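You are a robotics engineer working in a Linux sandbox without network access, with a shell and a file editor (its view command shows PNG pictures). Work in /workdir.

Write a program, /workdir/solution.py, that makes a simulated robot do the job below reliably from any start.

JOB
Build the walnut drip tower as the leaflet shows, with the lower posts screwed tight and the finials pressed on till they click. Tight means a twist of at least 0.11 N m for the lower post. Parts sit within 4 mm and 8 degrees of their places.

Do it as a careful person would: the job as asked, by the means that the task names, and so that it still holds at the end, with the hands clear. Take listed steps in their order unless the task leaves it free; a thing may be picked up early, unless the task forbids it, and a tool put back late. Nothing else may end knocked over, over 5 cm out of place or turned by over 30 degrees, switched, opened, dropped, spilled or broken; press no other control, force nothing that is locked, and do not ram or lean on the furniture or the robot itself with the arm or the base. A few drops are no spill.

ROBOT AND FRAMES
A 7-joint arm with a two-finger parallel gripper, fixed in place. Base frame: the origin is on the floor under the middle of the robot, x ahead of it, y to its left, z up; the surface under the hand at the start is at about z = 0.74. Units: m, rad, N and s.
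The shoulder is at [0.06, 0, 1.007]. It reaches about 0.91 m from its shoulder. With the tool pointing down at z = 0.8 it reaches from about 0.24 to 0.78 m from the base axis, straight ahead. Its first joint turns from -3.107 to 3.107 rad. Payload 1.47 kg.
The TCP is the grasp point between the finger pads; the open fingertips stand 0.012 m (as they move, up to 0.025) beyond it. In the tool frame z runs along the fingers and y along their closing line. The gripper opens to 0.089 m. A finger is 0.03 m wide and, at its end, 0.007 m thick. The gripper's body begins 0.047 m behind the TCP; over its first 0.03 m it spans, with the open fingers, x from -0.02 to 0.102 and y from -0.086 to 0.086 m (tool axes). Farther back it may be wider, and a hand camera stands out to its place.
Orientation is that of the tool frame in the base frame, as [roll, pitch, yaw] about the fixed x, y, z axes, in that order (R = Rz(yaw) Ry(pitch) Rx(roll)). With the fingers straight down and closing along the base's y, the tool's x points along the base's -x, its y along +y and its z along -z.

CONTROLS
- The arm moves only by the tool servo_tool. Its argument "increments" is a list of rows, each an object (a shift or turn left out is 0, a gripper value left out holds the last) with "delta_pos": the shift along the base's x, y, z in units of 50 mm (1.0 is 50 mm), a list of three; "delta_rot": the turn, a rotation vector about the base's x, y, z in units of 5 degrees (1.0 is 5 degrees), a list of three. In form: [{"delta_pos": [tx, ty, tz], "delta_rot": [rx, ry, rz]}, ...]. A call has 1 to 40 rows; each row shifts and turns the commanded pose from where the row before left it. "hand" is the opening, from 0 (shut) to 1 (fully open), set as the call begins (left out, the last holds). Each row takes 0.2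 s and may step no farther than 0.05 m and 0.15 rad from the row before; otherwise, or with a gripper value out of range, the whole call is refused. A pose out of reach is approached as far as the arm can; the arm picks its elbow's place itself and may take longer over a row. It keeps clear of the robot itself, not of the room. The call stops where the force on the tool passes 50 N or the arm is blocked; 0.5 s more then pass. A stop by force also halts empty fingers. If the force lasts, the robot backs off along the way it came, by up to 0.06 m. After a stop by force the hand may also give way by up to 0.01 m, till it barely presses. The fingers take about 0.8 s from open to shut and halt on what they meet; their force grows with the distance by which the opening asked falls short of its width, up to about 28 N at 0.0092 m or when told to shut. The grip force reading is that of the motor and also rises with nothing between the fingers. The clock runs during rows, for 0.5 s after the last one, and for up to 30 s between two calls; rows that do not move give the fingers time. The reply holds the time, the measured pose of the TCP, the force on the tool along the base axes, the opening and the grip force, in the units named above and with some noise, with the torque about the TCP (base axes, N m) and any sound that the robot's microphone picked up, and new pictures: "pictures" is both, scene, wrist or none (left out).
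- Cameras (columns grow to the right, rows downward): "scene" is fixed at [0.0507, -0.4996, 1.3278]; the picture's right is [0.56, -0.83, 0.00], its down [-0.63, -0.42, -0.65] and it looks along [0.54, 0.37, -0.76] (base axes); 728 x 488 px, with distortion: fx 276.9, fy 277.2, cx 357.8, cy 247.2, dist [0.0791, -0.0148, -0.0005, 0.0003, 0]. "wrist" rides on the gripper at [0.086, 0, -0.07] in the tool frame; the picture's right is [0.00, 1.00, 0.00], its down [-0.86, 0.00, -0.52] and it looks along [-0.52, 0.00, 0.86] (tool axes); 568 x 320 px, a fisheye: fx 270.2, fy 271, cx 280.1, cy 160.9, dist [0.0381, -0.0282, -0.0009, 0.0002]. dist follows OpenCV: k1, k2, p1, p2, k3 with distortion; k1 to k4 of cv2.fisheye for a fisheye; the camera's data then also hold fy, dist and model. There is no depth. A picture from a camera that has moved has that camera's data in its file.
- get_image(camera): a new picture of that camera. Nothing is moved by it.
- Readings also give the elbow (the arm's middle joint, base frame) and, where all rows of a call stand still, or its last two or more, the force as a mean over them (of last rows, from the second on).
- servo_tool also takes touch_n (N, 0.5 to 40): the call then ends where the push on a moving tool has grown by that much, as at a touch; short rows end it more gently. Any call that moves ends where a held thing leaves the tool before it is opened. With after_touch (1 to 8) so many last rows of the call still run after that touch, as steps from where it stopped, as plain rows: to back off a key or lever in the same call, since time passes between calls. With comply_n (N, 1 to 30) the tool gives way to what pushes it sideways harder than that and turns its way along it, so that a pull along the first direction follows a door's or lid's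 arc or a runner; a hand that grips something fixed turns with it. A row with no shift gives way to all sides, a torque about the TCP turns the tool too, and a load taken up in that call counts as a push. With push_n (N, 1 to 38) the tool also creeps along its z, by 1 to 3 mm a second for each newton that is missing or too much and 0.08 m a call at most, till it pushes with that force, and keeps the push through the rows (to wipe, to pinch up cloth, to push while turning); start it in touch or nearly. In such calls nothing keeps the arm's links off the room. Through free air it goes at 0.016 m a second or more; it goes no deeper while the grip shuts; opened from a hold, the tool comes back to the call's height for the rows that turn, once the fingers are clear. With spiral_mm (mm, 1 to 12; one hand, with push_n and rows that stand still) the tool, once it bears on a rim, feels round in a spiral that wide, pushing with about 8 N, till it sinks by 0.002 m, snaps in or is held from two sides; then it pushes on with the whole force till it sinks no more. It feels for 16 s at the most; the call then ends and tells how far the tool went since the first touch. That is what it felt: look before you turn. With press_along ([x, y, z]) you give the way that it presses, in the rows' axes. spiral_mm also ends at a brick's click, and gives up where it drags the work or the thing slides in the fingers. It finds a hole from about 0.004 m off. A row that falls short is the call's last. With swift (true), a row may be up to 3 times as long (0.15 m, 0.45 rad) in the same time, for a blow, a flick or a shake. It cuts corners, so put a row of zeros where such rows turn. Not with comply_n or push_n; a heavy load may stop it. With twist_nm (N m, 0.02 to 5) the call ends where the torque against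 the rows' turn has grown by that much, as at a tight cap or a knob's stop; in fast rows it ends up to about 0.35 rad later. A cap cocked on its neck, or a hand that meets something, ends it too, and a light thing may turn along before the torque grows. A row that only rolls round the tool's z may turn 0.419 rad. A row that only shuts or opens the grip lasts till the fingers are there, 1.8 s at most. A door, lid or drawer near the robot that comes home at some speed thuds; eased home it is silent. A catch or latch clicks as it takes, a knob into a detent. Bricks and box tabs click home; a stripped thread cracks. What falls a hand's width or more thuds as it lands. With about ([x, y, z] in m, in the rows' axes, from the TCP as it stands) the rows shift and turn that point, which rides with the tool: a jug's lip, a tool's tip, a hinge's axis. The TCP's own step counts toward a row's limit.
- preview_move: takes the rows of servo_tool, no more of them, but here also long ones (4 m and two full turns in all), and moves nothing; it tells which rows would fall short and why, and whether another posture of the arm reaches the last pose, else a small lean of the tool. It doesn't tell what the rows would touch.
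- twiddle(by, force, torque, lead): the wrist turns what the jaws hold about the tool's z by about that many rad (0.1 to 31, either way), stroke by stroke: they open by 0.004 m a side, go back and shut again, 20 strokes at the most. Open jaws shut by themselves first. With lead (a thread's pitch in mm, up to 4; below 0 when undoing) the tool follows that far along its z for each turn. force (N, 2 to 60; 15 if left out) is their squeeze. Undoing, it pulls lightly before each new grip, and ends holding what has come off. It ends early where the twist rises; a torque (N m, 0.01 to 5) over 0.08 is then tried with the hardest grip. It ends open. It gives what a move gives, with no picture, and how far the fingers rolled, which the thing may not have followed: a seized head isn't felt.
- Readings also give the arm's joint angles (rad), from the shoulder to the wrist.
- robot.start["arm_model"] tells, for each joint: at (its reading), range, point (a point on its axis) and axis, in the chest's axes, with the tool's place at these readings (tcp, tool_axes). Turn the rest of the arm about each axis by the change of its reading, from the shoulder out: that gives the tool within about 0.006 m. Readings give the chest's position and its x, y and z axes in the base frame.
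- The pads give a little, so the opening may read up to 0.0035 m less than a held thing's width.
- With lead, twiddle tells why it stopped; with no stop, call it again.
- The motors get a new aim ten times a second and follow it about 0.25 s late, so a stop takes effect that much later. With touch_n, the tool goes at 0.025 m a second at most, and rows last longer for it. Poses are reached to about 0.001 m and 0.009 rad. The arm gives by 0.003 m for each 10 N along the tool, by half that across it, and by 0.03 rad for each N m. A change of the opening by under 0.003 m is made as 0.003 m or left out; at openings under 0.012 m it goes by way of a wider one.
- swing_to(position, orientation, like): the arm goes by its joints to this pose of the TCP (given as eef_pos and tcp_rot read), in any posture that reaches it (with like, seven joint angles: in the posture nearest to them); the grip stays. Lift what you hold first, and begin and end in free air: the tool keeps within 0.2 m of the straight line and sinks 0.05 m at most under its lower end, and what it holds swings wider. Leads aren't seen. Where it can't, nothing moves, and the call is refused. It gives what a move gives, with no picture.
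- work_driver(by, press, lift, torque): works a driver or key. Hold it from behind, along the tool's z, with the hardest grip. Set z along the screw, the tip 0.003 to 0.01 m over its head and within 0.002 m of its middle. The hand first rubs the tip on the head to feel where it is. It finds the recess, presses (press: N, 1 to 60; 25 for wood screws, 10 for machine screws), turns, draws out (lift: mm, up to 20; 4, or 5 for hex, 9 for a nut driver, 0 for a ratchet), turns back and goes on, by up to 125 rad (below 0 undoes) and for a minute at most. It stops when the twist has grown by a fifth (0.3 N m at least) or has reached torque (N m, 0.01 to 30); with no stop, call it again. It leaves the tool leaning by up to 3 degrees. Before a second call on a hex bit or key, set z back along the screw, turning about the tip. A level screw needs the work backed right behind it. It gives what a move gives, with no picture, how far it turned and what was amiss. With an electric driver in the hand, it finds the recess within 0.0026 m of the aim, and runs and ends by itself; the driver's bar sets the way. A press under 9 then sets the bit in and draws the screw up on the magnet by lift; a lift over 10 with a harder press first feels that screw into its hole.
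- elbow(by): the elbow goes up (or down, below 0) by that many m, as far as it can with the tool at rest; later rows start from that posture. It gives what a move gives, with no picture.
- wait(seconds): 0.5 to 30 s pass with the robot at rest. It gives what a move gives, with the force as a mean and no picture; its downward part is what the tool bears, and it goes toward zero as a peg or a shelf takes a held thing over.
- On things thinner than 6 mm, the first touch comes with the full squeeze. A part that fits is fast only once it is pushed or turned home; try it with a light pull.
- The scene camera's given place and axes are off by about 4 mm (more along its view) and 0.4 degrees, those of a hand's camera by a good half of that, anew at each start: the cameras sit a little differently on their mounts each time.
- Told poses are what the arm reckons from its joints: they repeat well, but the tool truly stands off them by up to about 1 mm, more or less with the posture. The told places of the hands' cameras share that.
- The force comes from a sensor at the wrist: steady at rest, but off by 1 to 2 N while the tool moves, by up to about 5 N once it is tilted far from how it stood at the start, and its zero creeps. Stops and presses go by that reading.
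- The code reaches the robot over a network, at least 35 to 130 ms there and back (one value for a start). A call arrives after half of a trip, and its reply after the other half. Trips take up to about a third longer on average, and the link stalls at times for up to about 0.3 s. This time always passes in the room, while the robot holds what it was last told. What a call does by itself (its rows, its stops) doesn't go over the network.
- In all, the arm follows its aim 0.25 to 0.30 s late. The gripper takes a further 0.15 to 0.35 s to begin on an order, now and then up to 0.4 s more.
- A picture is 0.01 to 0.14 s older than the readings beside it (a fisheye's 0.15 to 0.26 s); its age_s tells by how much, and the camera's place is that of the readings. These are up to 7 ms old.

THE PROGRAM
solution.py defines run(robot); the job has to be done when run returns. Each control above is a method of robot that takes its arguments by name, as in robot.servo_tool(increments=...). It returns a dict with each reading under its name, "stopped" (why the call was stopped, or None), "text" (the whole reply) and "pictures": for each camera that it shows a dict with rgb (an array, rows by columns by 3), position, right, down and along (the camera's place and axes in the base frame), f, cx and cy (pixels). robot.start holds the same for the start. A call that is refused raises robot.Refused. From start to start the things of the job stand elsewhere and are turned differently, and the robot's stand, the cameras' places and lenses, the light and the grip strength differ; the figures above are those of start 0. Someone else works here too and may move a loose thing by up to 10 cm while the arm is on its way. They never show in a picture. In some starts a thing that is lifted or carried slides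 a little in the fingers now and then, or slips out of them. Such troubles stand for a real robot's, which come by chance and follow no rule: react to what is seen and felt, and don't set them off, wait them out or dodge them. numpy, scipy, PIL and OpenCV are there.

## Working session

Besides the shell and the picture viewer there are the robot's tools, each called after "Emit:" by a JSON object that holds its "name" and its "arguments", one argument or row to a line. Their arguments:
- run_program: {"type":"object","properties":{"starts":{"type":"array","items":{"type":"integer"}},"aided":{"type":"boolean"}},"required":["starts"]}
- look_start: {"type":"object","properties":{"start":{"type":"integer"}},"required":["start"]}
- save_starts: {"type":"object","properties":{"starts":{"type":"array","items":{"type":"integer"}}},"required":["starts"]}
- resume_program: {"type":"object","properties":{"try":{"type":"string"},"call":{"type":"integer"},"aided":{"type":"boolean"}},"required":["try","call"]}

Start 0 reads:
time: 0.0
eef_pos: [0.3414, 0.1482, 1.0228]
tcp_rot: [3.141, 0.0, -3.141]
wrist_force: [0.0, 0.0, 0.0]
ft_torque: [0.0, 0.0, 0.0]
gripper_width: 0.0888
grip_force: 0.0
joint angles: [1.011, -0.613, -0.412, 2.379, -0.239, 1.34, -2.419]
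elbow: [0.009, -0.1209, 1.2741]
chest position: [0.0, -0.0, 1.007]
chest axes: [[1.0, 0.0004, 0.0], [-0.0004, 1.0, 0.0], [0.0, 0.0, 1.0]]
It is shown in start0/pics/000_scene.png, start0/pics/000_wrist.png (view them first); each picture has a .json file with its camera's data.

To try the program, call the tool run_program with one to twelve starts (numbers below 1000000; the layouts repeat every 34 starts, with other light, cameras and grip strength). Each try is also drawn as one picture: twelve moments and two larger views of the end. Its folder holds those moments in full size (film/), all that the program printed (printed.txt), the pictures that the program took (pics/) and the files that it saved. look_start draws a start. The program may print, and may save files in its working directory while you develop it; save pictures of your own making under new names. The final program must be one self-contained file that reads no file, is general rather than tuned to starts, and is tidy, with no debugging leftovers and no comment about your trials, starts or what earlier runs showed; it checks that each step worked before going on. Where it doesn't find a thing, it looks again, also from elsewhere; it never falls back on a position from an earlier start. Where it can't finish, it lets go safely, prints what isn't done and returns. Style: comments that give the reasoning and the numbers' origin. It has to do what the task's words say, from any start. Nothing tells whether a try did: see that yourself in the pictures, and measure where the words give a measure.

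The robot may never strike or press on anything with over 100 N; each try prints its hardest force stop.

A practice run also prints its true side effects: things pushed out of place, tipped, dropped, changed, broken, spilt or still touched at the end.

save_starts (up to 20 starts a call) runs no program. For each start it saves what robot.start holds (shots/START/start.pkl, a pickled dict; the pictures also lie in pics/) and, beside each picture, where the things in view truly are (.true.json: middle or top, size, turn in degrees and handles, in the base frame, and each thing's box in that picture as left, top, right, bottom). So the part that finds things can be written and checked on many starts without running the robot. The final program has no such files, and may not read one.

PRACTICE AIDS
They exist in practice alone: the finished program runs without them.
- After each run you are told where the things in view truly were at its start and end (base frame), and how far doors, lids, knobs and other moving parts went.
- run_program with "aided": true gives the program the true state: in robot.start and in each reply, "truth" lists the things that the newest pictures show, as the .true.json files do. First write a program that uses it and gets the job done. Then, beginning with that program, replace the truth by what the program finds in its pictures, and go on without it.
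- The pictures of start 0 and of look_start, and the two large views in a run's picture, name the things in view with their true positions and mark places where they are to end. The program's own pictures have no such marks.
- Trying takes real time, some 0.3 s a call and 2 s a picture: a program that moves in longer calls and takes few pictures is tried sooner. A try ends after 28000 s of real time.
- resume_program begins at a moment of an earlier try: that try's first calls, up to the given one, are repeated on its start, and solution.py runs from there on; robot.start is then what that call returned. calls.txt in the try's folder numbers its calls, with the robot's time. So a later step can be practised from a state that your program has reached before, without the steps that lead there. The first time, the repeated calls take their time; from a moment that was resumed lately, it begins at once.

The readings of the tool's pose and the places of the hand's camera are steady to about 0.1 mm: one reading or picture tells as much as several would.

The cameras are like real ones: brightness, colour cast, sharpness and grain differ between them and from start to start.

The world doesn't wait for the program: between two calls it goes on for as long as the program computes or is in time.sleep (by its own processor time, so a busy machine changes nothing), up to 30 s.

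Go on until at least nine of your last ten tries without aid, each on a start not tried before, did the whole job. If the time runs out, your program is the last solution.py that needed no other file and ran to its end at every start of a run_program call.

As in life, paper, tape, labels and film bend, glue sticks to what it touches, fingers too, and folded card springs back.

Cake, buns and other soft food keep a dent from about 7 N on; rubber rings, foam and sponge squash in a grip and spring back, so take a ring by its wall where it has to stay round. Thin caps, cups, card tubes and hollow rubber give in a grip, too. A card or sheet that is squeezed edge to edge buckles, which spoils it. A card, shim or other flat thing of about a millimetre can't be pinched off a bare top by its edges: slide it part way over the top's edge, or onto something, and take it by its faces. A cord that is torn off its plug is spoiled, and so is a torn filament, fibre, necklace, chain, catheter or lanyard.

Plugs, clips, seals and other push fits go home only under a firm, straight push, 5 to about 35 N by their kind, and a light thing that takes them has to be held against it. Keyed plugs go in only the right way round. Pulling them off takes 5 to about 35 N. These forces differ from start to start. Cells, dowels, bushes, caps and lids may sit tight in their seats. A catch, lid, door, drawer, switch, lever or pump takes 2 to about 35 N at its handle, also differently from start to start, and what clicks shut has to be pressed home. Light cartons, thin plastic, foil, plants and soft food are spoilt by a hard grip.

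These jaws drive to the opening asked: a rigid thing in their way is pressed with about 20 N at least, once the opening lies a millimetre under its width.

```bash
cd /workdir; ls -laR . | head -50; cat start0/pics/*.json; nproc; free -g; python3 -V; pip list 2>/dev/null
```

```text
.:
total 16
drwxr-xr-x  4 agent agent 4096 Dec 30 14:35 .
drwxr-xr-x 22 root  root  4096 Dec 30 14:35 ..
drwxr-xr-x  2 agent agent 4096 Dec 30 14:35 pics
drwxr-xr-x  3 agent agent 4096 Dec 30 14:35 start0

./pics:
total 8
drwxr-xr-x 2 agent agent 4096 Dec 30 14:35 .
drwxr-xr-x 4 agent agent 4096 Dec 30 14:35 ..

./start0:
total 12
drwxr-xr-x 3 agent agent 4096 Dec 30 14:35 .
drwxr-xr-x 4 agent agent 4096 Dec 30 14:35 ..
drwxr-xr-x 2 agent agent 4096 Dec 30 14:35 pics

./start0/pics:
total 924
drwxr-xr-x 2 agent agent   4096 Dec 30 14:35 .
drwxr-xr-x 3 agent agent   4096 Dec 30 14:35 ..
-rw-r--r-- 1 agent agent    277 Jan  1  1970 000_scene.json
-rw-r--r-- 1 agent agent 654837 Jan  1  1970 000_scene.png
-rw-r--r-- 1 agent agent    273 Jan  1  1970 000_wrist.json
-rw-r--r-- 1 agent agent 272787 Jan  1  1970 000_wrist.png
{"position": [0.0507, -0.4996, 1.3278], "right": [0.5598, -0.8287, 0.0], "down": [-0.628, -0.4242, -0.6524], "along": [0.5406, 0.3652, -0.7579], "f": 276.9, "cx": 357.8, "cy": 247.2, "fy": 277.2, "dist": [0.0791, -0.0148, -0.0005, 0.0003, 0], "model": "radial", "age_s": 0.023}{"position": [0.2557, 0.1485, 1.0934], "right": [-0.0006, 1.0, -0.0001], "down": [0.8557, 0.0006, 0.5176], "along": [0.5176, 0.0003, -0.8557], "f": 270.2, "cx": 280.1, "cy": 160.9, "fy": 271.0, "dist": [0.0381, -0.0282, -0.0009, 0.0002], "model": "fisheye", "age_s": 0.238}2
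               total        used        free      shared  buff/cache   available
Mem:               3           0           3           0           0           3
Swap:              0           0           0
Python 3.13.15
```

View /workdir/start0/pics/000_scene.png

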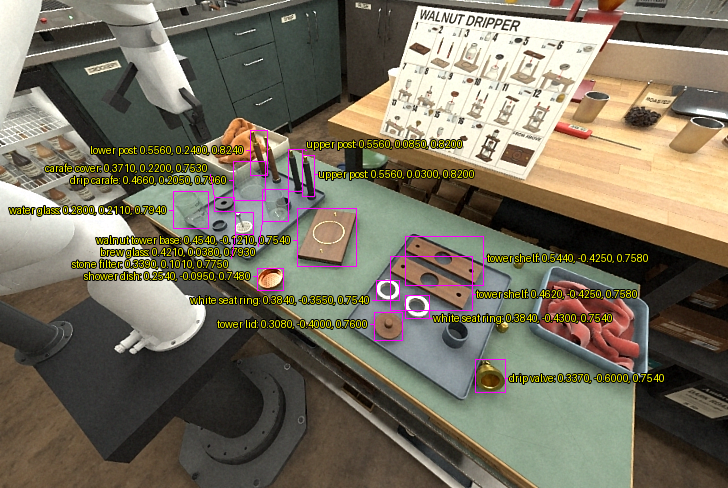

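View /workdir/start0/pics/000_wrist.png

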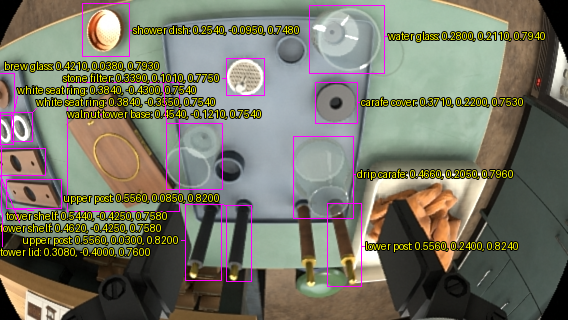

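Emit:
{"name": "save_starts", "arguments": {
  "starts": [0,1,2,3,4,5,6,7,8,9,10,11,12,13,14,15,16,17,18,19]
}}

```text
shots/0: start.pkl, pics/000_scene.true.json, pics/000_wrist.true.json
shots/1: start.pkl, pics/000_scene.true.json, pics/000_wrist.true.json
shots/2: start.pkl, pics/000_scene.true.json, pics/000_wrist.true.json
shots/3: start.pkl, pics/000_scene.true.json, pics/000_wrist.true.json
shots/4: start.pkl, pics/000_scene.true.json, pics/000_wrist.true.json
shots/5: start.pkl, pics/000_scene.true.json, pics/000_wrist.true.json
shots/6: start.pkl, pics/000_scene.true.json, pics/000_wrist.true.json
shots/7: start.pkl, pics/000_scene.true.json, pics/000_wrist.true.json
shots/8: start.pkl, pics/000_scene.true.json, pics/000_wrist.true.json
shots/9: start.pkl, pics/000_scene.true.json, pics/000_wrist.true.json
shots/10: start.pkl, pics/000_scene.true.json, pics/000_wrist.true.json
shots/11: start.pkl, pics/000_scene.true.json, pics/000_wrist.true.json
shots/12: start.pkl, pics/000_scene.true.json, pics/000_wrist.true.json
shots/13: start.pkl, pics/000_scene.true.json, pics/000_wrist.true.json
shots/14: start.pkl, pics/000_scene.true.json, pics/000_wrist.true.json
shots/15: start.pkl, pics/000_scene.true.json, pics/000_wrist.true.json
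shots/16: start.pkl, pics/000_scene.true.json, pics/000_wrist.true.json
shots/17: start.pkl, pics/000_scene.true.json, pics/000_wrist.true.json
shots/18: start.pkl, pics/000_scene.true.json, pics/000_wrist.true.json
shots/19: start.pkl, pics/000_scene.true.json, pics/000_wrist.true.json
```

Emit:
{"name": "look_start", "arguments": {
  "start": 1
}}

```text
time: 0.0
eef_pos: [0.5038, 0.0103, 0.9854]
tcp_rot: [3.14, 0.002, 3.141]
wrist_force: [0.0, 0.0, 0.0]
ft_torque: [0.0, 0.0, 0.0]
gripper_width: 0.0887
grip_force: 0.1
joint angles: [1.721, -0.925, -1.257, 2.025, -0.862, 1.525, -2.447]
elbow: [0.1431, -0.2138, 1.196]
chest position: [-0.0, 0.0, 1.0069]
chest axes: [[1.0, 0.0, 0.0], [0.0, 1.0, 0.0], [0.0, 0.0, 1.0]]
pictures: runs/002_start1/pics/000_scene.png, runs/002_start1/pics/000_wrist.png
```

```bash
cd /workdir; ls -R shots/0 runs; python3 -c "
import json,pickle
for n in ['scene','wrist']:
    d=json.load(open(f'shots/0/pics/000_{n}.true.json'))
    print(type(d))
    for x in (d if isinstance(d,list) else d.items()): print(x)
s=pickle.load(open('shots/0/start.pkl','rb'))
for k,v in s.items():
    if k!='pictures': print(k,v)
print({k:(v if k!='rgb' else v.shape) for k,v in s['pictures']['wrist'].items()})
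"; python3 -c "
import cv2,scipy,numpy,PIL
print(cv2.__version__,scipy.__version__,numpy.__version__,PIL.__version__)"; python3 -c "import torch"; python3 -c "import matplotlib"; python3 -c "import sklearn"; which gcc g++ cc
```

```text
runs:
002_start1

runs/002_start1:
pics

runs/002_start1/pics:
000_scene.json
000_scene.png
000_wrist.json
000_wrist.png

shots/0:
pics
start.pkl

shots/0/pics:
000_scene.json
000_scene.png
000_scene.true.json
000_wrist.json
000_wrist.png
000_wrist.true.json
<class 'dict'>
('time_s', 0.0)
('things', [{'name': 'walnut tower base', 'centre': [0.454, -0.121, 0.754], 'size': [0.19, 0.12, 0.028], 'yaw': -158.0, 'tilt': 0, 'foot_top_z': [0.74, 0.768], 'box': [297, 208, 356, 266]}, {'name': 'upper post', 'centre': [0.556, 0.085, 0.82], 'size': [0.02, 0.02, 0.148], 'yaw': -90.0, 'tilt': 0, 'foot_top_z': [0.746, 0.894], 'box': [288, 149, 302, 191]}, {'name': 'tower shelf', 'centre': [0.544, -0.425, 0.758], 'size': [0.184, 0.058, 0.01], 'yaw': -90.0, 'tilt': 0, 'foot_top_z': [0.753, 0.763], 'box': [405, 236, 483, 285]}, {'name': 'white seat ring', 'centre': [0.384, -0.355, 0.754], 'size': [0.054, 0.054, 0.016], 'yaw': -90.0, 'tilt': 0, 'foot_top_z': [0.746, 0.762], 'box': [376, 280, 399, 300]}, {'name': 'upper post', 'centre': [0.556, 0.03, 0.82], 'size': [0.02, 0.02, 0.148], 'yaw': -90.0, 'tilt': 0, 'foot_top_z': [0.746, 0.894], 'box': [302, 155, 314, 196]}, {'name': 'tower shelf', 'centre': [0.462, -0.425, 0.758], 'size': [0.184, 0.058, 0.01], 'yaw': -90.0, 'tilt': 0, 'foot_top_z': [0.753, 0.763], 'box': [390, 256, 472, 310]}, {'name': 'white seat ring', 'centre': [0.384, -0.43, 0.754], 'size': [0.054, 0.054, 0.016], 'yaw': -90.0, 'tilt': 0, 'foot_top_z': [0.746, 0.762], 'box': [405, 295, 429, 318]}, {'name': 'drip carafe', 'centre': [0.466, 0.205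, 0.796], 'size': [0.081, 0.081, 0.1], 'yaw': -90.0, 'tilt': 0, 'foot_top_z': [0.746, 0.846], 'box': [233, 161, 265, 200]}, {'name': 'carafe cover', 'centre': [0.371, 0.22, 0.753], 'size': [0.054, 0.054, 0.015], 'yaw': -90.0, 'tilt': 0, 'foot_top_z': [0.746, 0.761], 'box': [214, 197, 234, 211]}, {'name': 'brew glass', 'centre': [0.421, 0.038, 0.793], 'size': [0.056, 0.056, 0.094], 'yaw': 109.0, 'tilt': 0, 'foot_top_z': [0.746, 0.84], 'box': [262, 189, 288, 221]}, {'name': 'stone filter', 'centre': [0.339, 0.101, 0.775], 'size': [0.048, 0.048, 0.058], 'yaw': 156.0, 'tilt': 0, 'foot_top_z': [0.746, 0.804], 'box': [235, 212, 253, 234]}, {'name': 'shower dish', 'centre': [0.254, -0.095, 0.748], 'size': [0.059, 0.059, 0.016], 'yaw': 44.0, 'tilt': 0, 'foot_top_z': [0.74, 0.756], 'box': [257, 268, 283, 290]}, {'name': 'drip valve', 'centre': [0.337, -0.6, 0.754], 'size': [0.048, 0.048, 0.048], 'yaw': 111.0, 'tilt': 61, 'foot_top_z': [0.717, 0.79], 'box': [475, 359, 505, 392]}, {'name': 'water glass', 'centre': [0.28, 0.211, 0.794], 'size': [0.06, 0.06, 0.096], 'yaw': 5.0, 'tilt': 0, 'foot_top_z': [0.746, 0.842], 'box': [173, 191, 208, 228]}, {'name': 'tower lid', 'centre': [0.308, -0.4, 0.76], 'size': [0.061, 0.061, 0.028], 'yaw': -90.0, 'tilt': 0, 'foot_top_z': [0.746, 0.774], 'box': [374, 312, 402, 340]}, {'name': 'lower post', 'centre': [0.556, 0.24, 0.824], 'size': [0.02, 0.02, 0.157], 'yaw': -90.0, 'tilt': 0, 'foot_top_z': [0.746, 0.903], 'box': [250, 130, 267, 175]}])
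<class 'dict'>
('time_s', 0.0)
('things', [{'name': 'walnut tower base', 'centre': [0.454, -0.121, 0.754], 'size': [0.19, 0.12, 0.028], 'yaw': -158.0, 'tilt': 0, 'foot_top_z': [0.74, 0.768], 'box': [67, 82, 179, 211]}, {'name': 'upper post', 'centre': [0.556, 0.085, 0.82], 'size': [0.02, 0.02, 0.148], 'yaw': -90.0, 'tilt': 0, 'foot_top_z': [0.746, 0.894], 'box': [226, 205, 251, 281]}, {'name': 'tower shelf', 'centre': [0.544, -0.425, 0.758], 'size': [0.184, 0.058, 0.01], 'yaw': -90.0, 'tilt': 0, 'foot_top_z': [0.753, 0.763], 'box': [6, 179, 61, 208]}, {'name': 'white seat ring', 'centre': [0.384, -0.355, 0.754], 'size': [0.054, 0.054, 0.016], 'yaw': -90.0, 'tilt': 0, 'foot_top_z': [0.746, 0.762], 'box': [11, 112, 32, 141]}, {'name': 'upper post', 'centre': [0.556, 0.03, 0.82], 'size': [0.02, 0.02, 0.148], 'yaw': -90.0, 'tilt': 0, 'foot_top_z': [0.746, 0.894], 'box': [185, 204, 221, 280]}, {'name': 'tower shelf', 'centre': [0.462, -0.425, 0.758], 'size': [0.184, 0.058, 0.01], 'yaw': -90.0, 'tilt': 0, 'foot_top_z': [0.753, 0.763], 'box': [-7, 148, 45, 175]}, {'name': 'white seat ring', 'centre': [0.384, -0.43, 0.754], 'size': [0.054, 0.054, 0.016], 'yaw': -90.0, 'tilt': 0, 'foot_top_z': [0.746, 0.762], 'box': [-5, 115, 13, 144]}, {'name': 'drip carafe', 'centre': [0.466, 0.205, 0.796], 'size': [0.081, 0.081, 0.1], 'yaw': -90.0, 'tilt': 0, 'foot_top_z': [0.746, 0.846], 'box': [293, 136, 353, 218]}, {'name': 'carafe cover', 'centre': [0.371, 0.22, 0.753], 'size': [0.054, 0.054, 0.015], 'yaw': -90.0, 'tilt': 0, 'foot_top_z': [0.746, 0.761], 'box': [315, 82, 357, 123]}, {'name': 'brew glass', 'centre': [0.421, 0.038, 0.793], 'size': [0.056, 0.056, 0.094], 'yaw': 109.0, 'tilt': 0, 'foot_top_z': [0.746, 0.84], 'box': [166, 123, 222, 189]}, {'name': 'stone filter', 'centre': [0.339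, 0.101, 0.775], 'size': [0.048, 0.048, 0.058], 'yaw': 156.0, 'tilt': 0, 'foot_top_z': [0.746, 0.804], 'box': [226, 58, 264, 95]}, {'name': 'shower dish', 'centre': [0.254, -0.095, 0.748], 'size': [0.059, 0.059, 0.016], 'yaw': 44.0, 'tilt': 0, 'foot_top_z': [0.74, 0.756], 'box': [82, 3, 129, 56]}, {'name': 'drip valve', 'centre': [0.337, -0.6, 0.754], 'size': [0.048, 0.048, 0.048], 'yaw': 111.0, 'tilt': 61, 'foot_top_z': [0.717, 0.79]}, {'name': 'water glass', 'centre': [0.28, 0.211, 0.794], 'size': [0.06, 0.06, 0.096], 'yaw': 5.0, 'tilt': 0, 'foot_top_z': [0.746, 0.842], 'box': [309, 5, 384, 73]}, {'name': 'tower lid', 'centre': [0.308, -0.4, 0.76], 'size': [0.061, 0.061, 0.028], 'yaw': -90.0, 'tilt': 0, 'foot_top_z': [0.746, 0.774], 'box': [-10, 73, 14, 112]}, {'name': 'lower post', 'centre': [0.556, 0.24, 0.824], 'size': [0.02, 0.02, 0.157], 'yaw': -90.0, 'tilt': 0, 'foot_top_z': [0.746, 0.903], 'box': [327, 203, 361, 286]}])
stopped None
text time: 0.0
eef_pos: [0.3414, 0.1482, 1.0228]
tcp_rot: [3.141, 0.0, -3.141]
wrist_force: [0.0, 0.0, 0.0]
ft_torque: [0.0, 0.0, 0.0]
gripper_width: 0.0888
grip_force: 0.0
joint angles: [1.011, -0.613, -0.412, 2.379, -0.239, 1.34, -2.419]
elbow: [0.009, -0.1209, 1.2741]
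chest position: [0.0, -0.0, 1.007]
chest axes: [[1.0, 0.0004, 0.0], [-0.0004, 1.0, 0.0], [0.0, 0.0, 1.0]]
time 0.0
eef_pos [0.3414, 0.1482, 1.0228]
tcp_rot [3.141, 0.0, -3.141]
wrist_force [0.0, 0.0, 0.0]
ft_torque [0.0, 0.0, 0.0]
gripper_width 0.0888
grip_force 0.0
joint angles [1.011, -0.613, -0.412, 2.379, -0.239, 1.34, -2.419]
elbow [0.009, -0.1209, 1.2741]
chest position [0.0, -0.0, 1.007]
chest axes [[1.0, 0.0004, 0.0], [-0.0004, 1.0, 0.0], [0.0, 0.0, 1.0]]
arm_model {'at': [1.01124, -0.61296, -0.4126, 2.37941, -0.23876, 1.34059, -2.41868], 'range': [[-3.05433, 3.05433], [-2.02458, 2.05949], [-3.05433, 3.05433], [-0.05236, 3.15905], [-3.05433, 3.05433], [-1.65806, 3.10669], [-3.05433, 3.05433]], 'point': [[0.06, 0.0, 0.0], [0.06, 0.0, 0.0], [-0.0295, -0.1429, 0.2397], [0.0092, -0.1207, 0.2673], [0.2843, 0.0975, 0.2626], [0.2843, 0.0975, 0.2626], [0.3413, 0.1479, 0.1657]], 'axis': [[0.0, 0.0, 1.0], [-0.8475, 0.5308, 0.0], [-0.3054, -0.4876, 0.8179], [-0.6023, 0.7642, 0.2307], [0.7302, 0.6442, -0.2277], [-0.6615, 0.7499, 0.0004], [0.0001, 0.0006, -1.0]], 'slides': [False, False, False, False, False, False, False], 'tcp': [0.3413, 0.1479, 0.0159], 'tool_axes': [[-1.0, 0.0001, -0.0001], [0.0001, 1.0, 0.0006], [0.0001, 0.0006, -1.0]]}
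{'position': array([0.2557, 0.1485, 1.0934]), 'right': array([-6.e-04,  1.e+00, -1.e-04]), 'down': array([8.557e-01, 6.000e-04, 5.176e-01]), 'along': array([ 5.176e-01,  3.000e-04, -8.557e-01]), 'f': 270.2, 'cx': 280.1, 'cy': 160.9, 'fy': 271.0, 'dist': array([ 0.0381, -0.0282, -0.0009,  0.0002]), 'model': 'fisheye', 'age_s': 0.238, 'rgb': (320, 568, 3)}
4.12.0 1.16.1 2.3.5 12.3.0Traceback (most recent call last):
  File "<string>", line 1, in <module>
    import torch
ModuleNotFoundError: No module named 'torch'
Traceback (most recent call last):
  File "<string>", line 1, in <module>
    import matplotlib
ModuleNotFoundError: No module named 'matplotlib'
Traceback (most recent call last):
  File "<string>", line 1, in <module>
    import sklearn
ModuleNotFoundError: No module named 'sklearn'
which: no gcc in (/usr/local/sbin:/usr/local/bin:/usr/sbin:/usr/bin:/sbin:/bin)
which: no g++ in (/usr/local/sbin:/usr/local/bin:/usr/sbin:/usr/bin:/sbin:/bin)
which: no cc in (/usr/local/sbin:/usr/local/bin:/usr/sbin:/usr/bin:/sbin:/bin)
```

View /workdir/runs/002_start1/pics/000_scene.png

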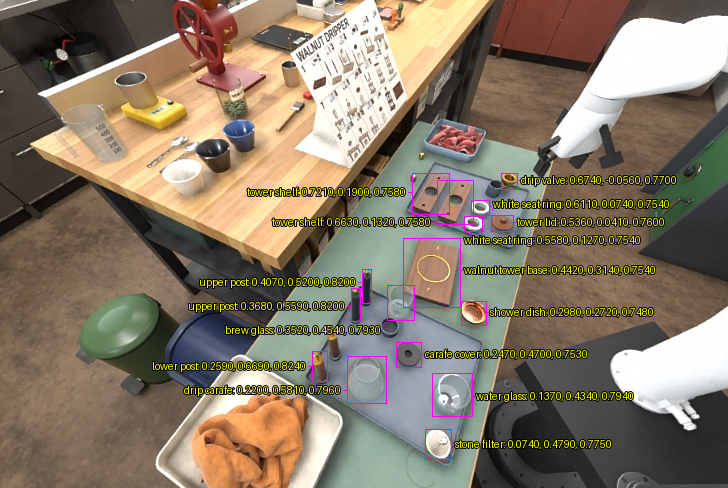

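View /workdir/runs/002_start1/pics/000_wrist.png

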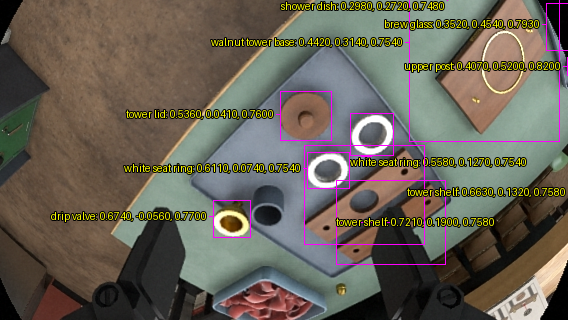

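```bash
cd /workdir; mkdir -p v; cat > mont.py <<'E'
import pickle,cv2,numpy as np,sys
def load(s): return pickle.load(open(f'shots/{s}/start.pkl','rb'))
if __name__=='__main__':
  for k in range(5):
    ims=[load(s)['pictures']['scene']['rgb'][...,::-1].copy() for s in range(4*k,4*k+4)]
    for i,im in enumerate(ims): cv2.putText(im,str(4*k+i),(10,30),0,1,(0,0,255),2)
    cv2.imwrite(f'v/m{k}.png',np.vstack([np.hstack(ims[:2]),np.hstack(ims[2:])]))
  im=load(0)['pictures']['scene']['rgb'][0:190,380:610,::-1]
  cv2.imwrite('v/leaf0.png',cv2.resize(im,None,fx=6,fy=6,interpolation=cv2.INTER_CUBIC))
E
python3 mont.py
```

```text
(no output)
```

View /workdir/v/leaf0.png

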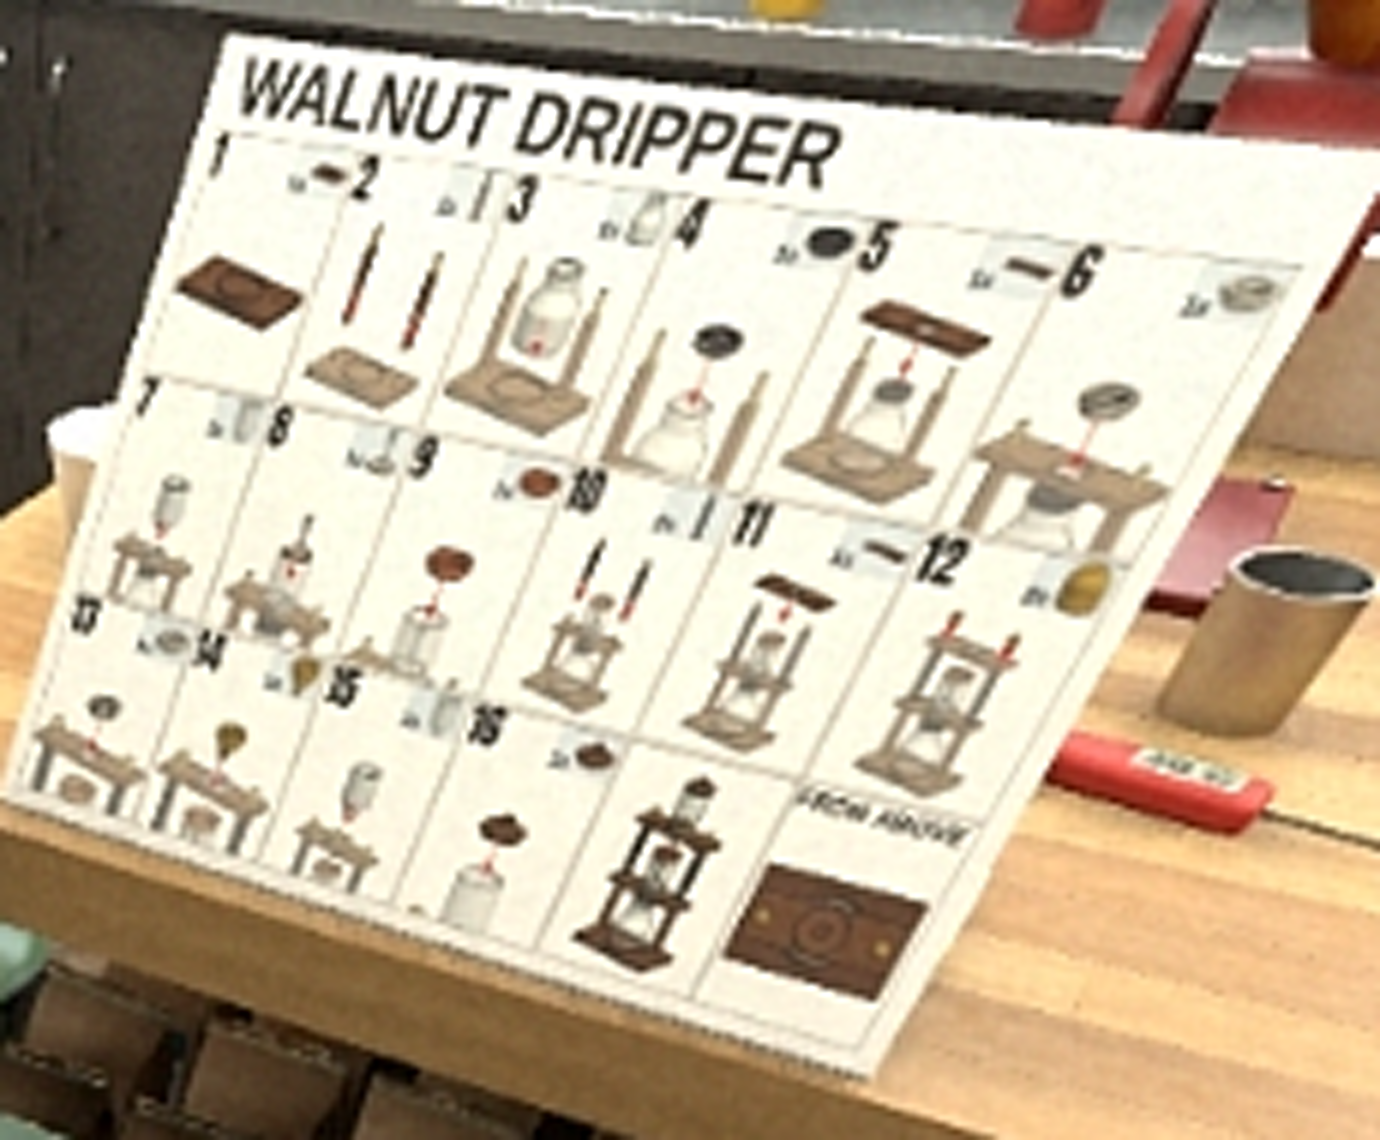

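View /workdir/v/m0.png

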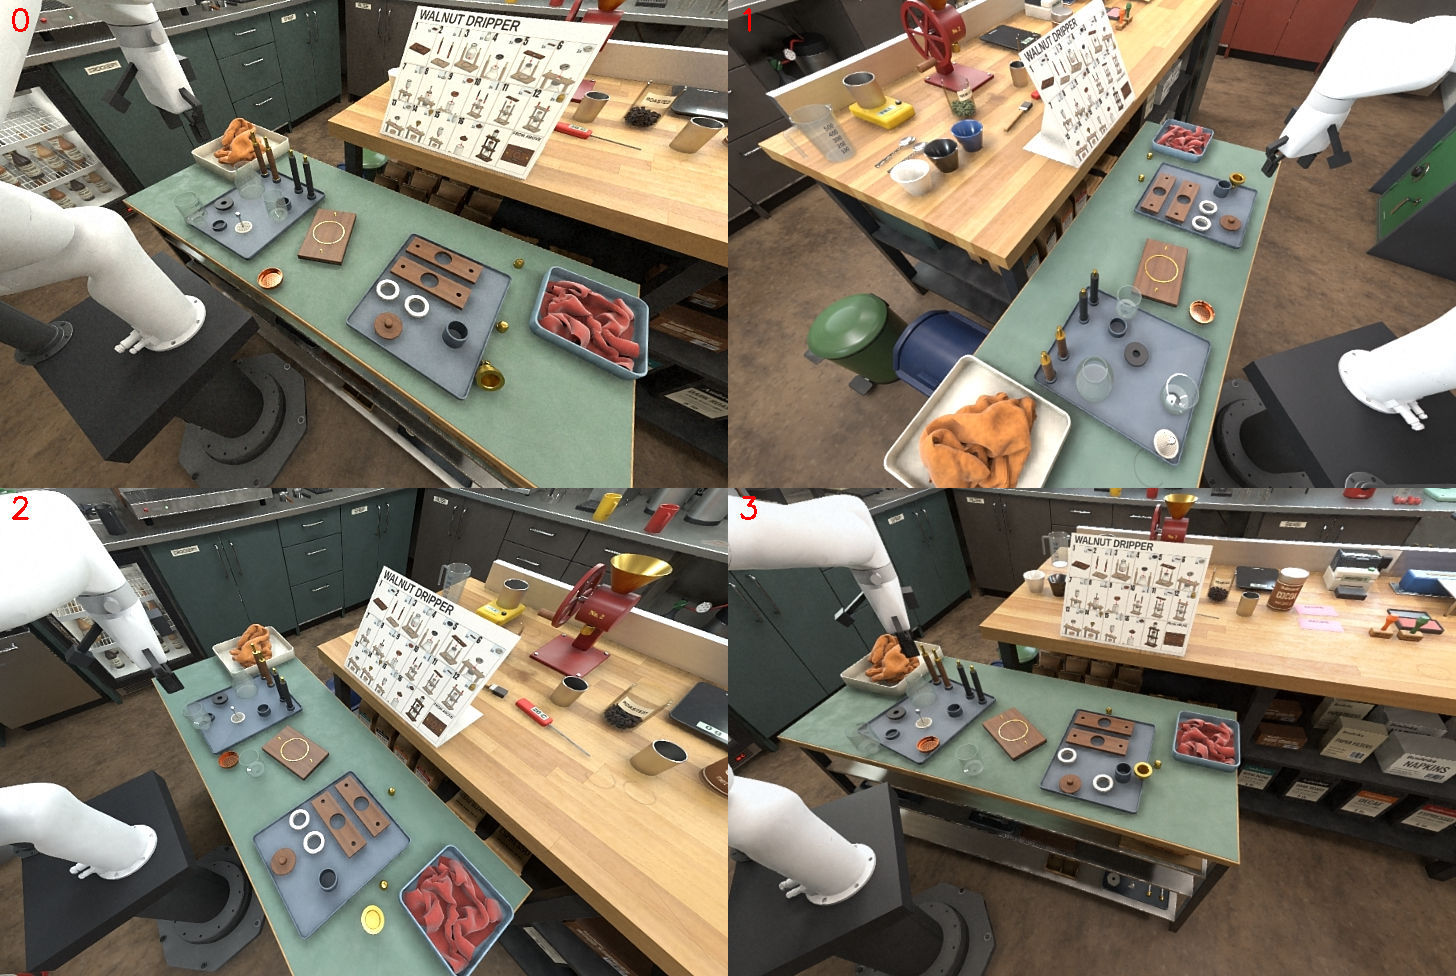

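View /workdir/v/m1.png

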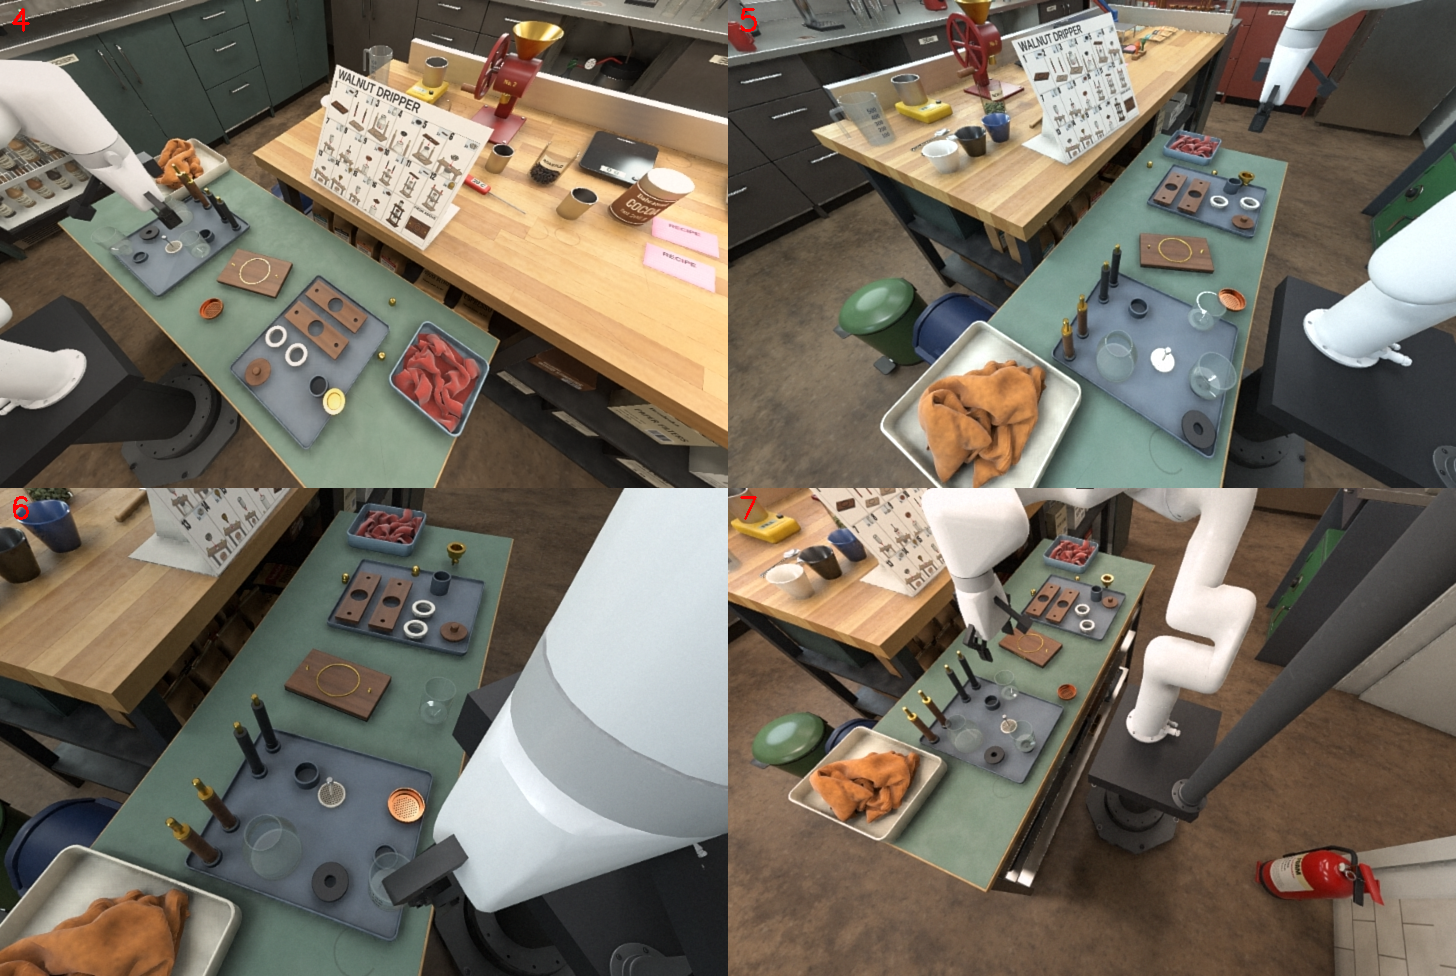

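Emit:
{"name": "save_starts", "arguments": {
  "starts": [20,21,22,23,24,25,26,27,28,29,30,31,32,33,34,35,36,37,38,39]
}}

```text
shots/20: start.pkl, pics/000_scene.true.json, pics/000_wrist.true.json
shots/21: start.pkl, pics/000_scene.true.json, pics/000_wrist.true.json
shots/22: start.pkl, pics/000_scene.true.json, pics/000_wrist.true.json
shots/23: start.pkl, pics/000_scene.true.json, pics/000_wrist.true.json
shots/24: start.pkl, pics/000_scene.true.json, pics/000_wrist.true.json
shots/25: start.pkl, pics/000_scene.true.json, pics/000_wrist.true.json
shots/26: start.pkl, pics/000_scene.true.json, pics/000_wrist.true.json
shots/27: start.pkl, pics/000_scene.true.json, pics/000_wrist.true.json
shots/28: start.pkl, pics/000_scene.true.json, pics/000_wrist.true.json
shots/29: start.pkl, pics/000_scene.true.json, pics/000_wrist.true.json
shots/30: start.pkl, pics/000_scene.true.json, pics/000_wrist.true.json
shots/31: start.pkl, pics/000_scene.true.json, pics/000_wrist.true.json
shots/32: start.pkl, pics/000_scene.true.json, pics/000_wrist.true.json
shots/33: start.pkl, pics/000_scene.true.json, pics/000_wrist.true.json
shots/34: start.pkl, pics/000_scene.true.json, pics/000_wrist.true.json
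shots/35: start.pkl, pics/000_scene.true.json, pics/000_wrist.true.json
shots/36: start.pkl, pics/000_scene.true.json, pics/000_wrist.true.json
shots/37: start.pkl, pics/000_scene.true.json, pics/000_wrist.true.json
shots/38: start.pkl, pics/000_scene.true.json, pics/000_wrist.true.json
shots/39: start.pkl, pics/000_scene.true.json, pics/000_wrist.true.json
```

```bash
cd /workdir; cat > tab.py <<'E'
import json,pickle,numpy as np,collections
def truth(s):
    out=[]
    for n in ['scene','wrist']:
        for t in json.load(open(f'shots/{s}/pics/000_{n}.true.json'))['things']:
            if not any(u['name']==t['name'] and u['centre']==t['centre'] for u in out): out.append(t)
    return out
if __name__=='__main__':
  by=collections.defaultdict(list)
  for s in range(36):
    T=truth(s)
    st=pickle.load(open(f'shots/{s}/start.pkl','rb'))
    sh=[t for t in T if t['name']=='upper post']
    th=sh[0]['yaw']+90 if sh else None
    print(s,'th',th,st['eef_pos'],np.round(st['pictures']['scene']['position'],2),st['pictures']['scene']['f'],st['pictures']['wrist']['f'],len(T),[ (t['centre'],t['yaw']) for t in T if 'base' in t['name']])
    for t in T: by[t['name']].append((s,t))
  print(by.keys())
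  import collections
  for k,v in by.items():
    print(k,collections.Counter(tuple(t['size']) for s,t in v),collections.Counter((t['tilt'],t['centre'][2]) for s,t in v), set(kk for s,t in v for kk in t))
E
python3 tab.py
```

```text
0 th 0.0 [0.3414, 0.1482, 1.0228] [ 0.05 -0.5   1.33] 276.9 270.2 16 [([0.454, -0.121, 0.754], -158.0)]
1 th 45.0 [0.5038, 0.0103, 0.9854] [0.05 0.65 1.49] 313.3 270.2 16 [([0.442, 0.314, 0.754], -36.0)]
2 th 0.0 [0.358, 0.1093, 1.0918] [ 0.4  -0.5   1.49] 266.9 270.2 16 [([0.538, 0.004, 0.754], -75.0)]
3 th 33.0 [0.3482, 0.3506, 1.0445] [ 0.4  -0.5   1.49] 318.4 270.2 16 [([0.524, 0.226, 0.754], -78.0)]
4 th 0.0 [0.4612, -0.0451, 1.013] [ 0.4  -0.65  1.49] 267.8 270.2 16 [([0.53, -0.158, 0.754], 111.0)]
5 th 1.0 [0.3822, -0.3383, 1.0172] [0.4  0.5  1.33] 267.0 270.2 16 [([0.437, -0.05, 0.754], 24.0)]
6 th 46.0 [0.0727, 0.3881, 1.0727] [0.05 0.5  1.33] 367.3 270.2 16 [([0.53, 0.314, 0.754], 38.0)]
7 th 0.0 [0.4557, 0.0831, 0.9856] [0.05 0.5  1.49] 290.4 270.2 16 [([0.532, -0.149, 0.754], 170.0)]
8 th 0.0 [0.2991, -0.3761, 1.0277] [0.4  0.5  1.49] 368.8 270.2 16 [([0.421, -0.132, 0.754], 7.0)]
9 th 1.0 [0.4435, -0.1685, 1.0831] [0.22 0.65 1.49] 331.9 270.2 16 [([0.493, -0.184, 0.754], 77.0)]
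10 th 2.0 [0.4182, 0.198, 1.0505] [ 0.4  -0.5   1.49] 245.9 270.2 16 [([0.484, -0.119, 0.754], -167.0)]
11 th 45.0 [0.2642, 0.3185, 1.0584] [0.4  0.65 1.49] 292.1 270.2 16 [([0.501, 0.317, 0.754], 39.0)]
12 th 3.0 [0.3754, 0.1115, 1.0859] [ 0.22 -0.65  1.33] 234.8 270.2 16 [([0.546, -0.065, 0.754], 4.0)]
13 th 43.0 [0.1516, 0.3248, 1.0537] [0.22 0.65 1.33] 307.1 270.2 16 [([0.555, 0.36, 0.754], 75.0)]
14 th 45.0 [0.115, 0.428, 1.0015] [0.4  0.5  1.49] 332.8 270.2 16 [([0.509, 0.292, 0.754], -140.0)]
15 th 45.0 [0.0653, 0.3841, 1.0342] [0.22 0.65 1.33] 303.1 270.2 16 [([0.508, 0.282, 0.754], -43.0)]
16 th 0.0 [0.3945, 0.0542, 1.0788] [ 0.22 -0.65  1.49] 264.0 270.2 16 [([0.493, -0.263, 0.754], 57.0)]
17 th 1.0 [0.4591, -0.0606, 1.0327] [ 0.4  -0.65  1.33] 266.4 270.2 16 [([0.485, -0.089, 0.754], 4.0)]
18 th 45.0 [0.1946, 0.4166, 0.9891] [ 0.4  -0.5   1.49] 290.1 270.2 16 [([0.52, 0.224, 0.754], -47.0)]
19 th 0.0 [0.3954, 0.0681, 1.0784] [ 0.22 -0.5   1.49] 289.7 270.2 16 [([0.546, -0.285, 0.754], -92.0)]
20 th 0.0 [0.4597, -0.0546, 1.0582] [0.22 0.5  1.33] 308.0 270.2 16 [([0.554, -0.222, 0.754], 80.0)]
21 th 45.0 [0.4625, -0.0133, 1.0404] [0.05 0.65 1.33] 308.0 270.2 16 [([0.472, 0.334, 0.754], -132.0)]
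22 th 45.0 [0.4225, 0.327, 1.0501] [0.05 0.5  1.33] 273.0 270.2 16 [([0.555, 0.244, 0.754], 107.0)]
23 th 0.0 [0.3902, 0.0323, 1.0821] [ 0.22 -0.65  1.33] 275.5 270.2 16 [([0.527, -0.206, 0.754], -71.0)]
24 th 0.0 [0.4385, -0.3048, 1.0111] [0.22 0.5  1.49] 263.7 270.2 16 [([0.483, -0.076, 0.754], -79.0)]
25 th 0.0 [0.3809, -0.0921, 1.0785] [0.22 0.5  1.33] 318.4 270.2 16 [([0.411, -0.052, 0.754], 114.0)]
26 th 47.0 [0.3956, 0.2594, 1.0647] [0.4  0.65 1.33] 293.2 270.2 16 [([0.555, 0.279, 0.754], 92.0)]
27 th 46.0 [0.5069, 0.0034, 1.029] [0.05 0.65 1.33] 242.2 270.2 16 [([0.45, 0.327, 0.754], 67.0)]
28 th 45.0 [0.3905, 0.3413, 0.9883] [0.4  0.65 1.33] 280.7 270.2 16 [([0.475, 0.304, 0.754], 79.0)]
29 th 0.0 [0.518, 0.0156, 1.0286] [0.22 0.5  1.33] 366.3 270.2 16 [([0.538, -0.145, 0.754], 52.0)]
30 th 0.0 [0.4064, 0.2213, 1.0517] [ 0.05 -0.5   1.49] 297.0 270.2 16 [([0.539, -0.133, 0.754], -94.0)]
31 th 0.0 [0.4142, -0.3374, 1.0513] [0.22 0.65 1.49] 271.1 270.2 16 [([0.528, -0.188, 0.754], -12.0)]
32 th 2.0 [0.3769, 0.1069, 1.0888] [ 0.4  -0.5   1.49] 247.1 270.2 16 [([0.505, -0.207, 0.754], 121.0)]
33 th 0.0 [0.4799, -0.1839, 1.0732] [0.4  0.5  1.33] 294.9 270.2 16 [([0.533, -0.109, 0.754], 140.0)]
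34 th 0.0 [0.4352, -0.2962, 0.9959] [ 0.22 -0.5   1.33] 272.4 270.2 16 [([0.454, -0.121, 0.754], -158.0)]
35 th 45.0 [0.4425, 0.2988, 1.0036] [0.05 0.5  1.33] 258.4 270.2 16 [([0.442, 0.314, 0.754], -36.0)]
dict_keys(['walnut tower base', 'upper post', 'tower shelf', 'white seat ring', 'drip carafe', 'carafe cover', 'brew glass', 'stone filter', 'shower dish', 'drip valve', 'water glass', 'tower lid', 'lower post'])
walnut tower base Counter({(0.19, 0.12, 0.028): 36}) Counter({(0, 0.754): 36}) {'box', 'centre', 'tilt', 'name', 'size', 'foot_top_z', 'yaw'}
upper post Counter({(0.02, 0.02, 0.148): 72}) Counter({(0, 0.82): 72}) {'box', 'centre', 'tilt', 'name', 'size', 'foot_top_z', 'yaw'}
tower shelf Counter({(0.184, 0.058, 0.01): 72}) Counter({(0, 0.758): 72}) {'box', 'centre', 'tilt', 'name', 'size', 'foot_top_z', 'yaw'}
white seat ring Counter({(0.054, 0.054, 0.016): 72}) Counter({(0, 0.754): 70, (1, 0.754): 1, (3, 0.755): 1}) {'box', 'centre', 'tilt', 'name', 'size', 'foot_top_z', 'yaw'}
drip carafe Counter({(0.081, 0.081, 0.1): 36}) Counter({(0, 0.796): 36}) {'box', 'centre', 'tilt', 'name', 'size', 'foot_top_z', 'yaw'}
carafe cover Counter({(0.054, 0.054, 0.015): 36}) Counter({(0, 0.753): 36}) {'box', 'centre', 'tilt', 'name', 'size', 'foot_top_z', 'yaw'}
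brew glass Counter({(0.056, 0.056, 0.094): 36}) Counter({(0, 0.793): 25, (0, 0.787): 7, (46, 0.776): 1, (90, 0.768): 1, (51, 0.775): 1, (63, 0.774): 1}) {'box', 'centre', 'tilt', 'name', 'size', 'foot_top_z', 'yaw'}
stone filter Counter({(0.048, 0.048, 0.058): 36}) Counter({(0, 0.775): 36}) {'box', 'centre', 'tilt', 'name', 'size', 'foot_top_z', 'yaw'}
shower dish Counter({(0.059, 0.059, 0.016): 36}) Counter({(0, 0.748): 29, (0, 0.754): 7}) {'box', 'centre', 'tilt', 'name', 'size', 'foot_top_z', 'yaw'}
drip valve Counter({(0.048, 0.048, 0.048): 36}) Counter({(0, 0.77): 15, (0, 0.764): 12, (61, 0.754): 3, (180, 0.764): 2, (61, 0.76): 1, (75, 0.764): 1, (87, 0.763): 1, (84, 0.762): 1}) {'box', 'centre', 'tilt', 'name', 'size', 'foot_top_z', 'yaw'}
water glass Counter({(0.06, 0.06, 0.096): 36}) Counter({(0, 0.794): 31, (0, 0.788): 3, (4, 0.795): 1, (0, 0.795): 1}) {'box', 'centre', 'tilt', 'name', 'size', 'foot_top_z', 'yaw'}
tower lid Counter({(0.061, 0.061, 0.028): 36}) Counter({(0, 0.76): 36}) {'box', 'centre', 'tilt', 'name', 'size', 'foot_top_z', 'yaw'}
lower post Counter({(0.02, 0.02, 0.157): 36}) Counter({(0, 0.824): 36}) {'box', 'centre', 'tilt', 'name', 'size', 'foot_top_z', 'yaw'}
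```

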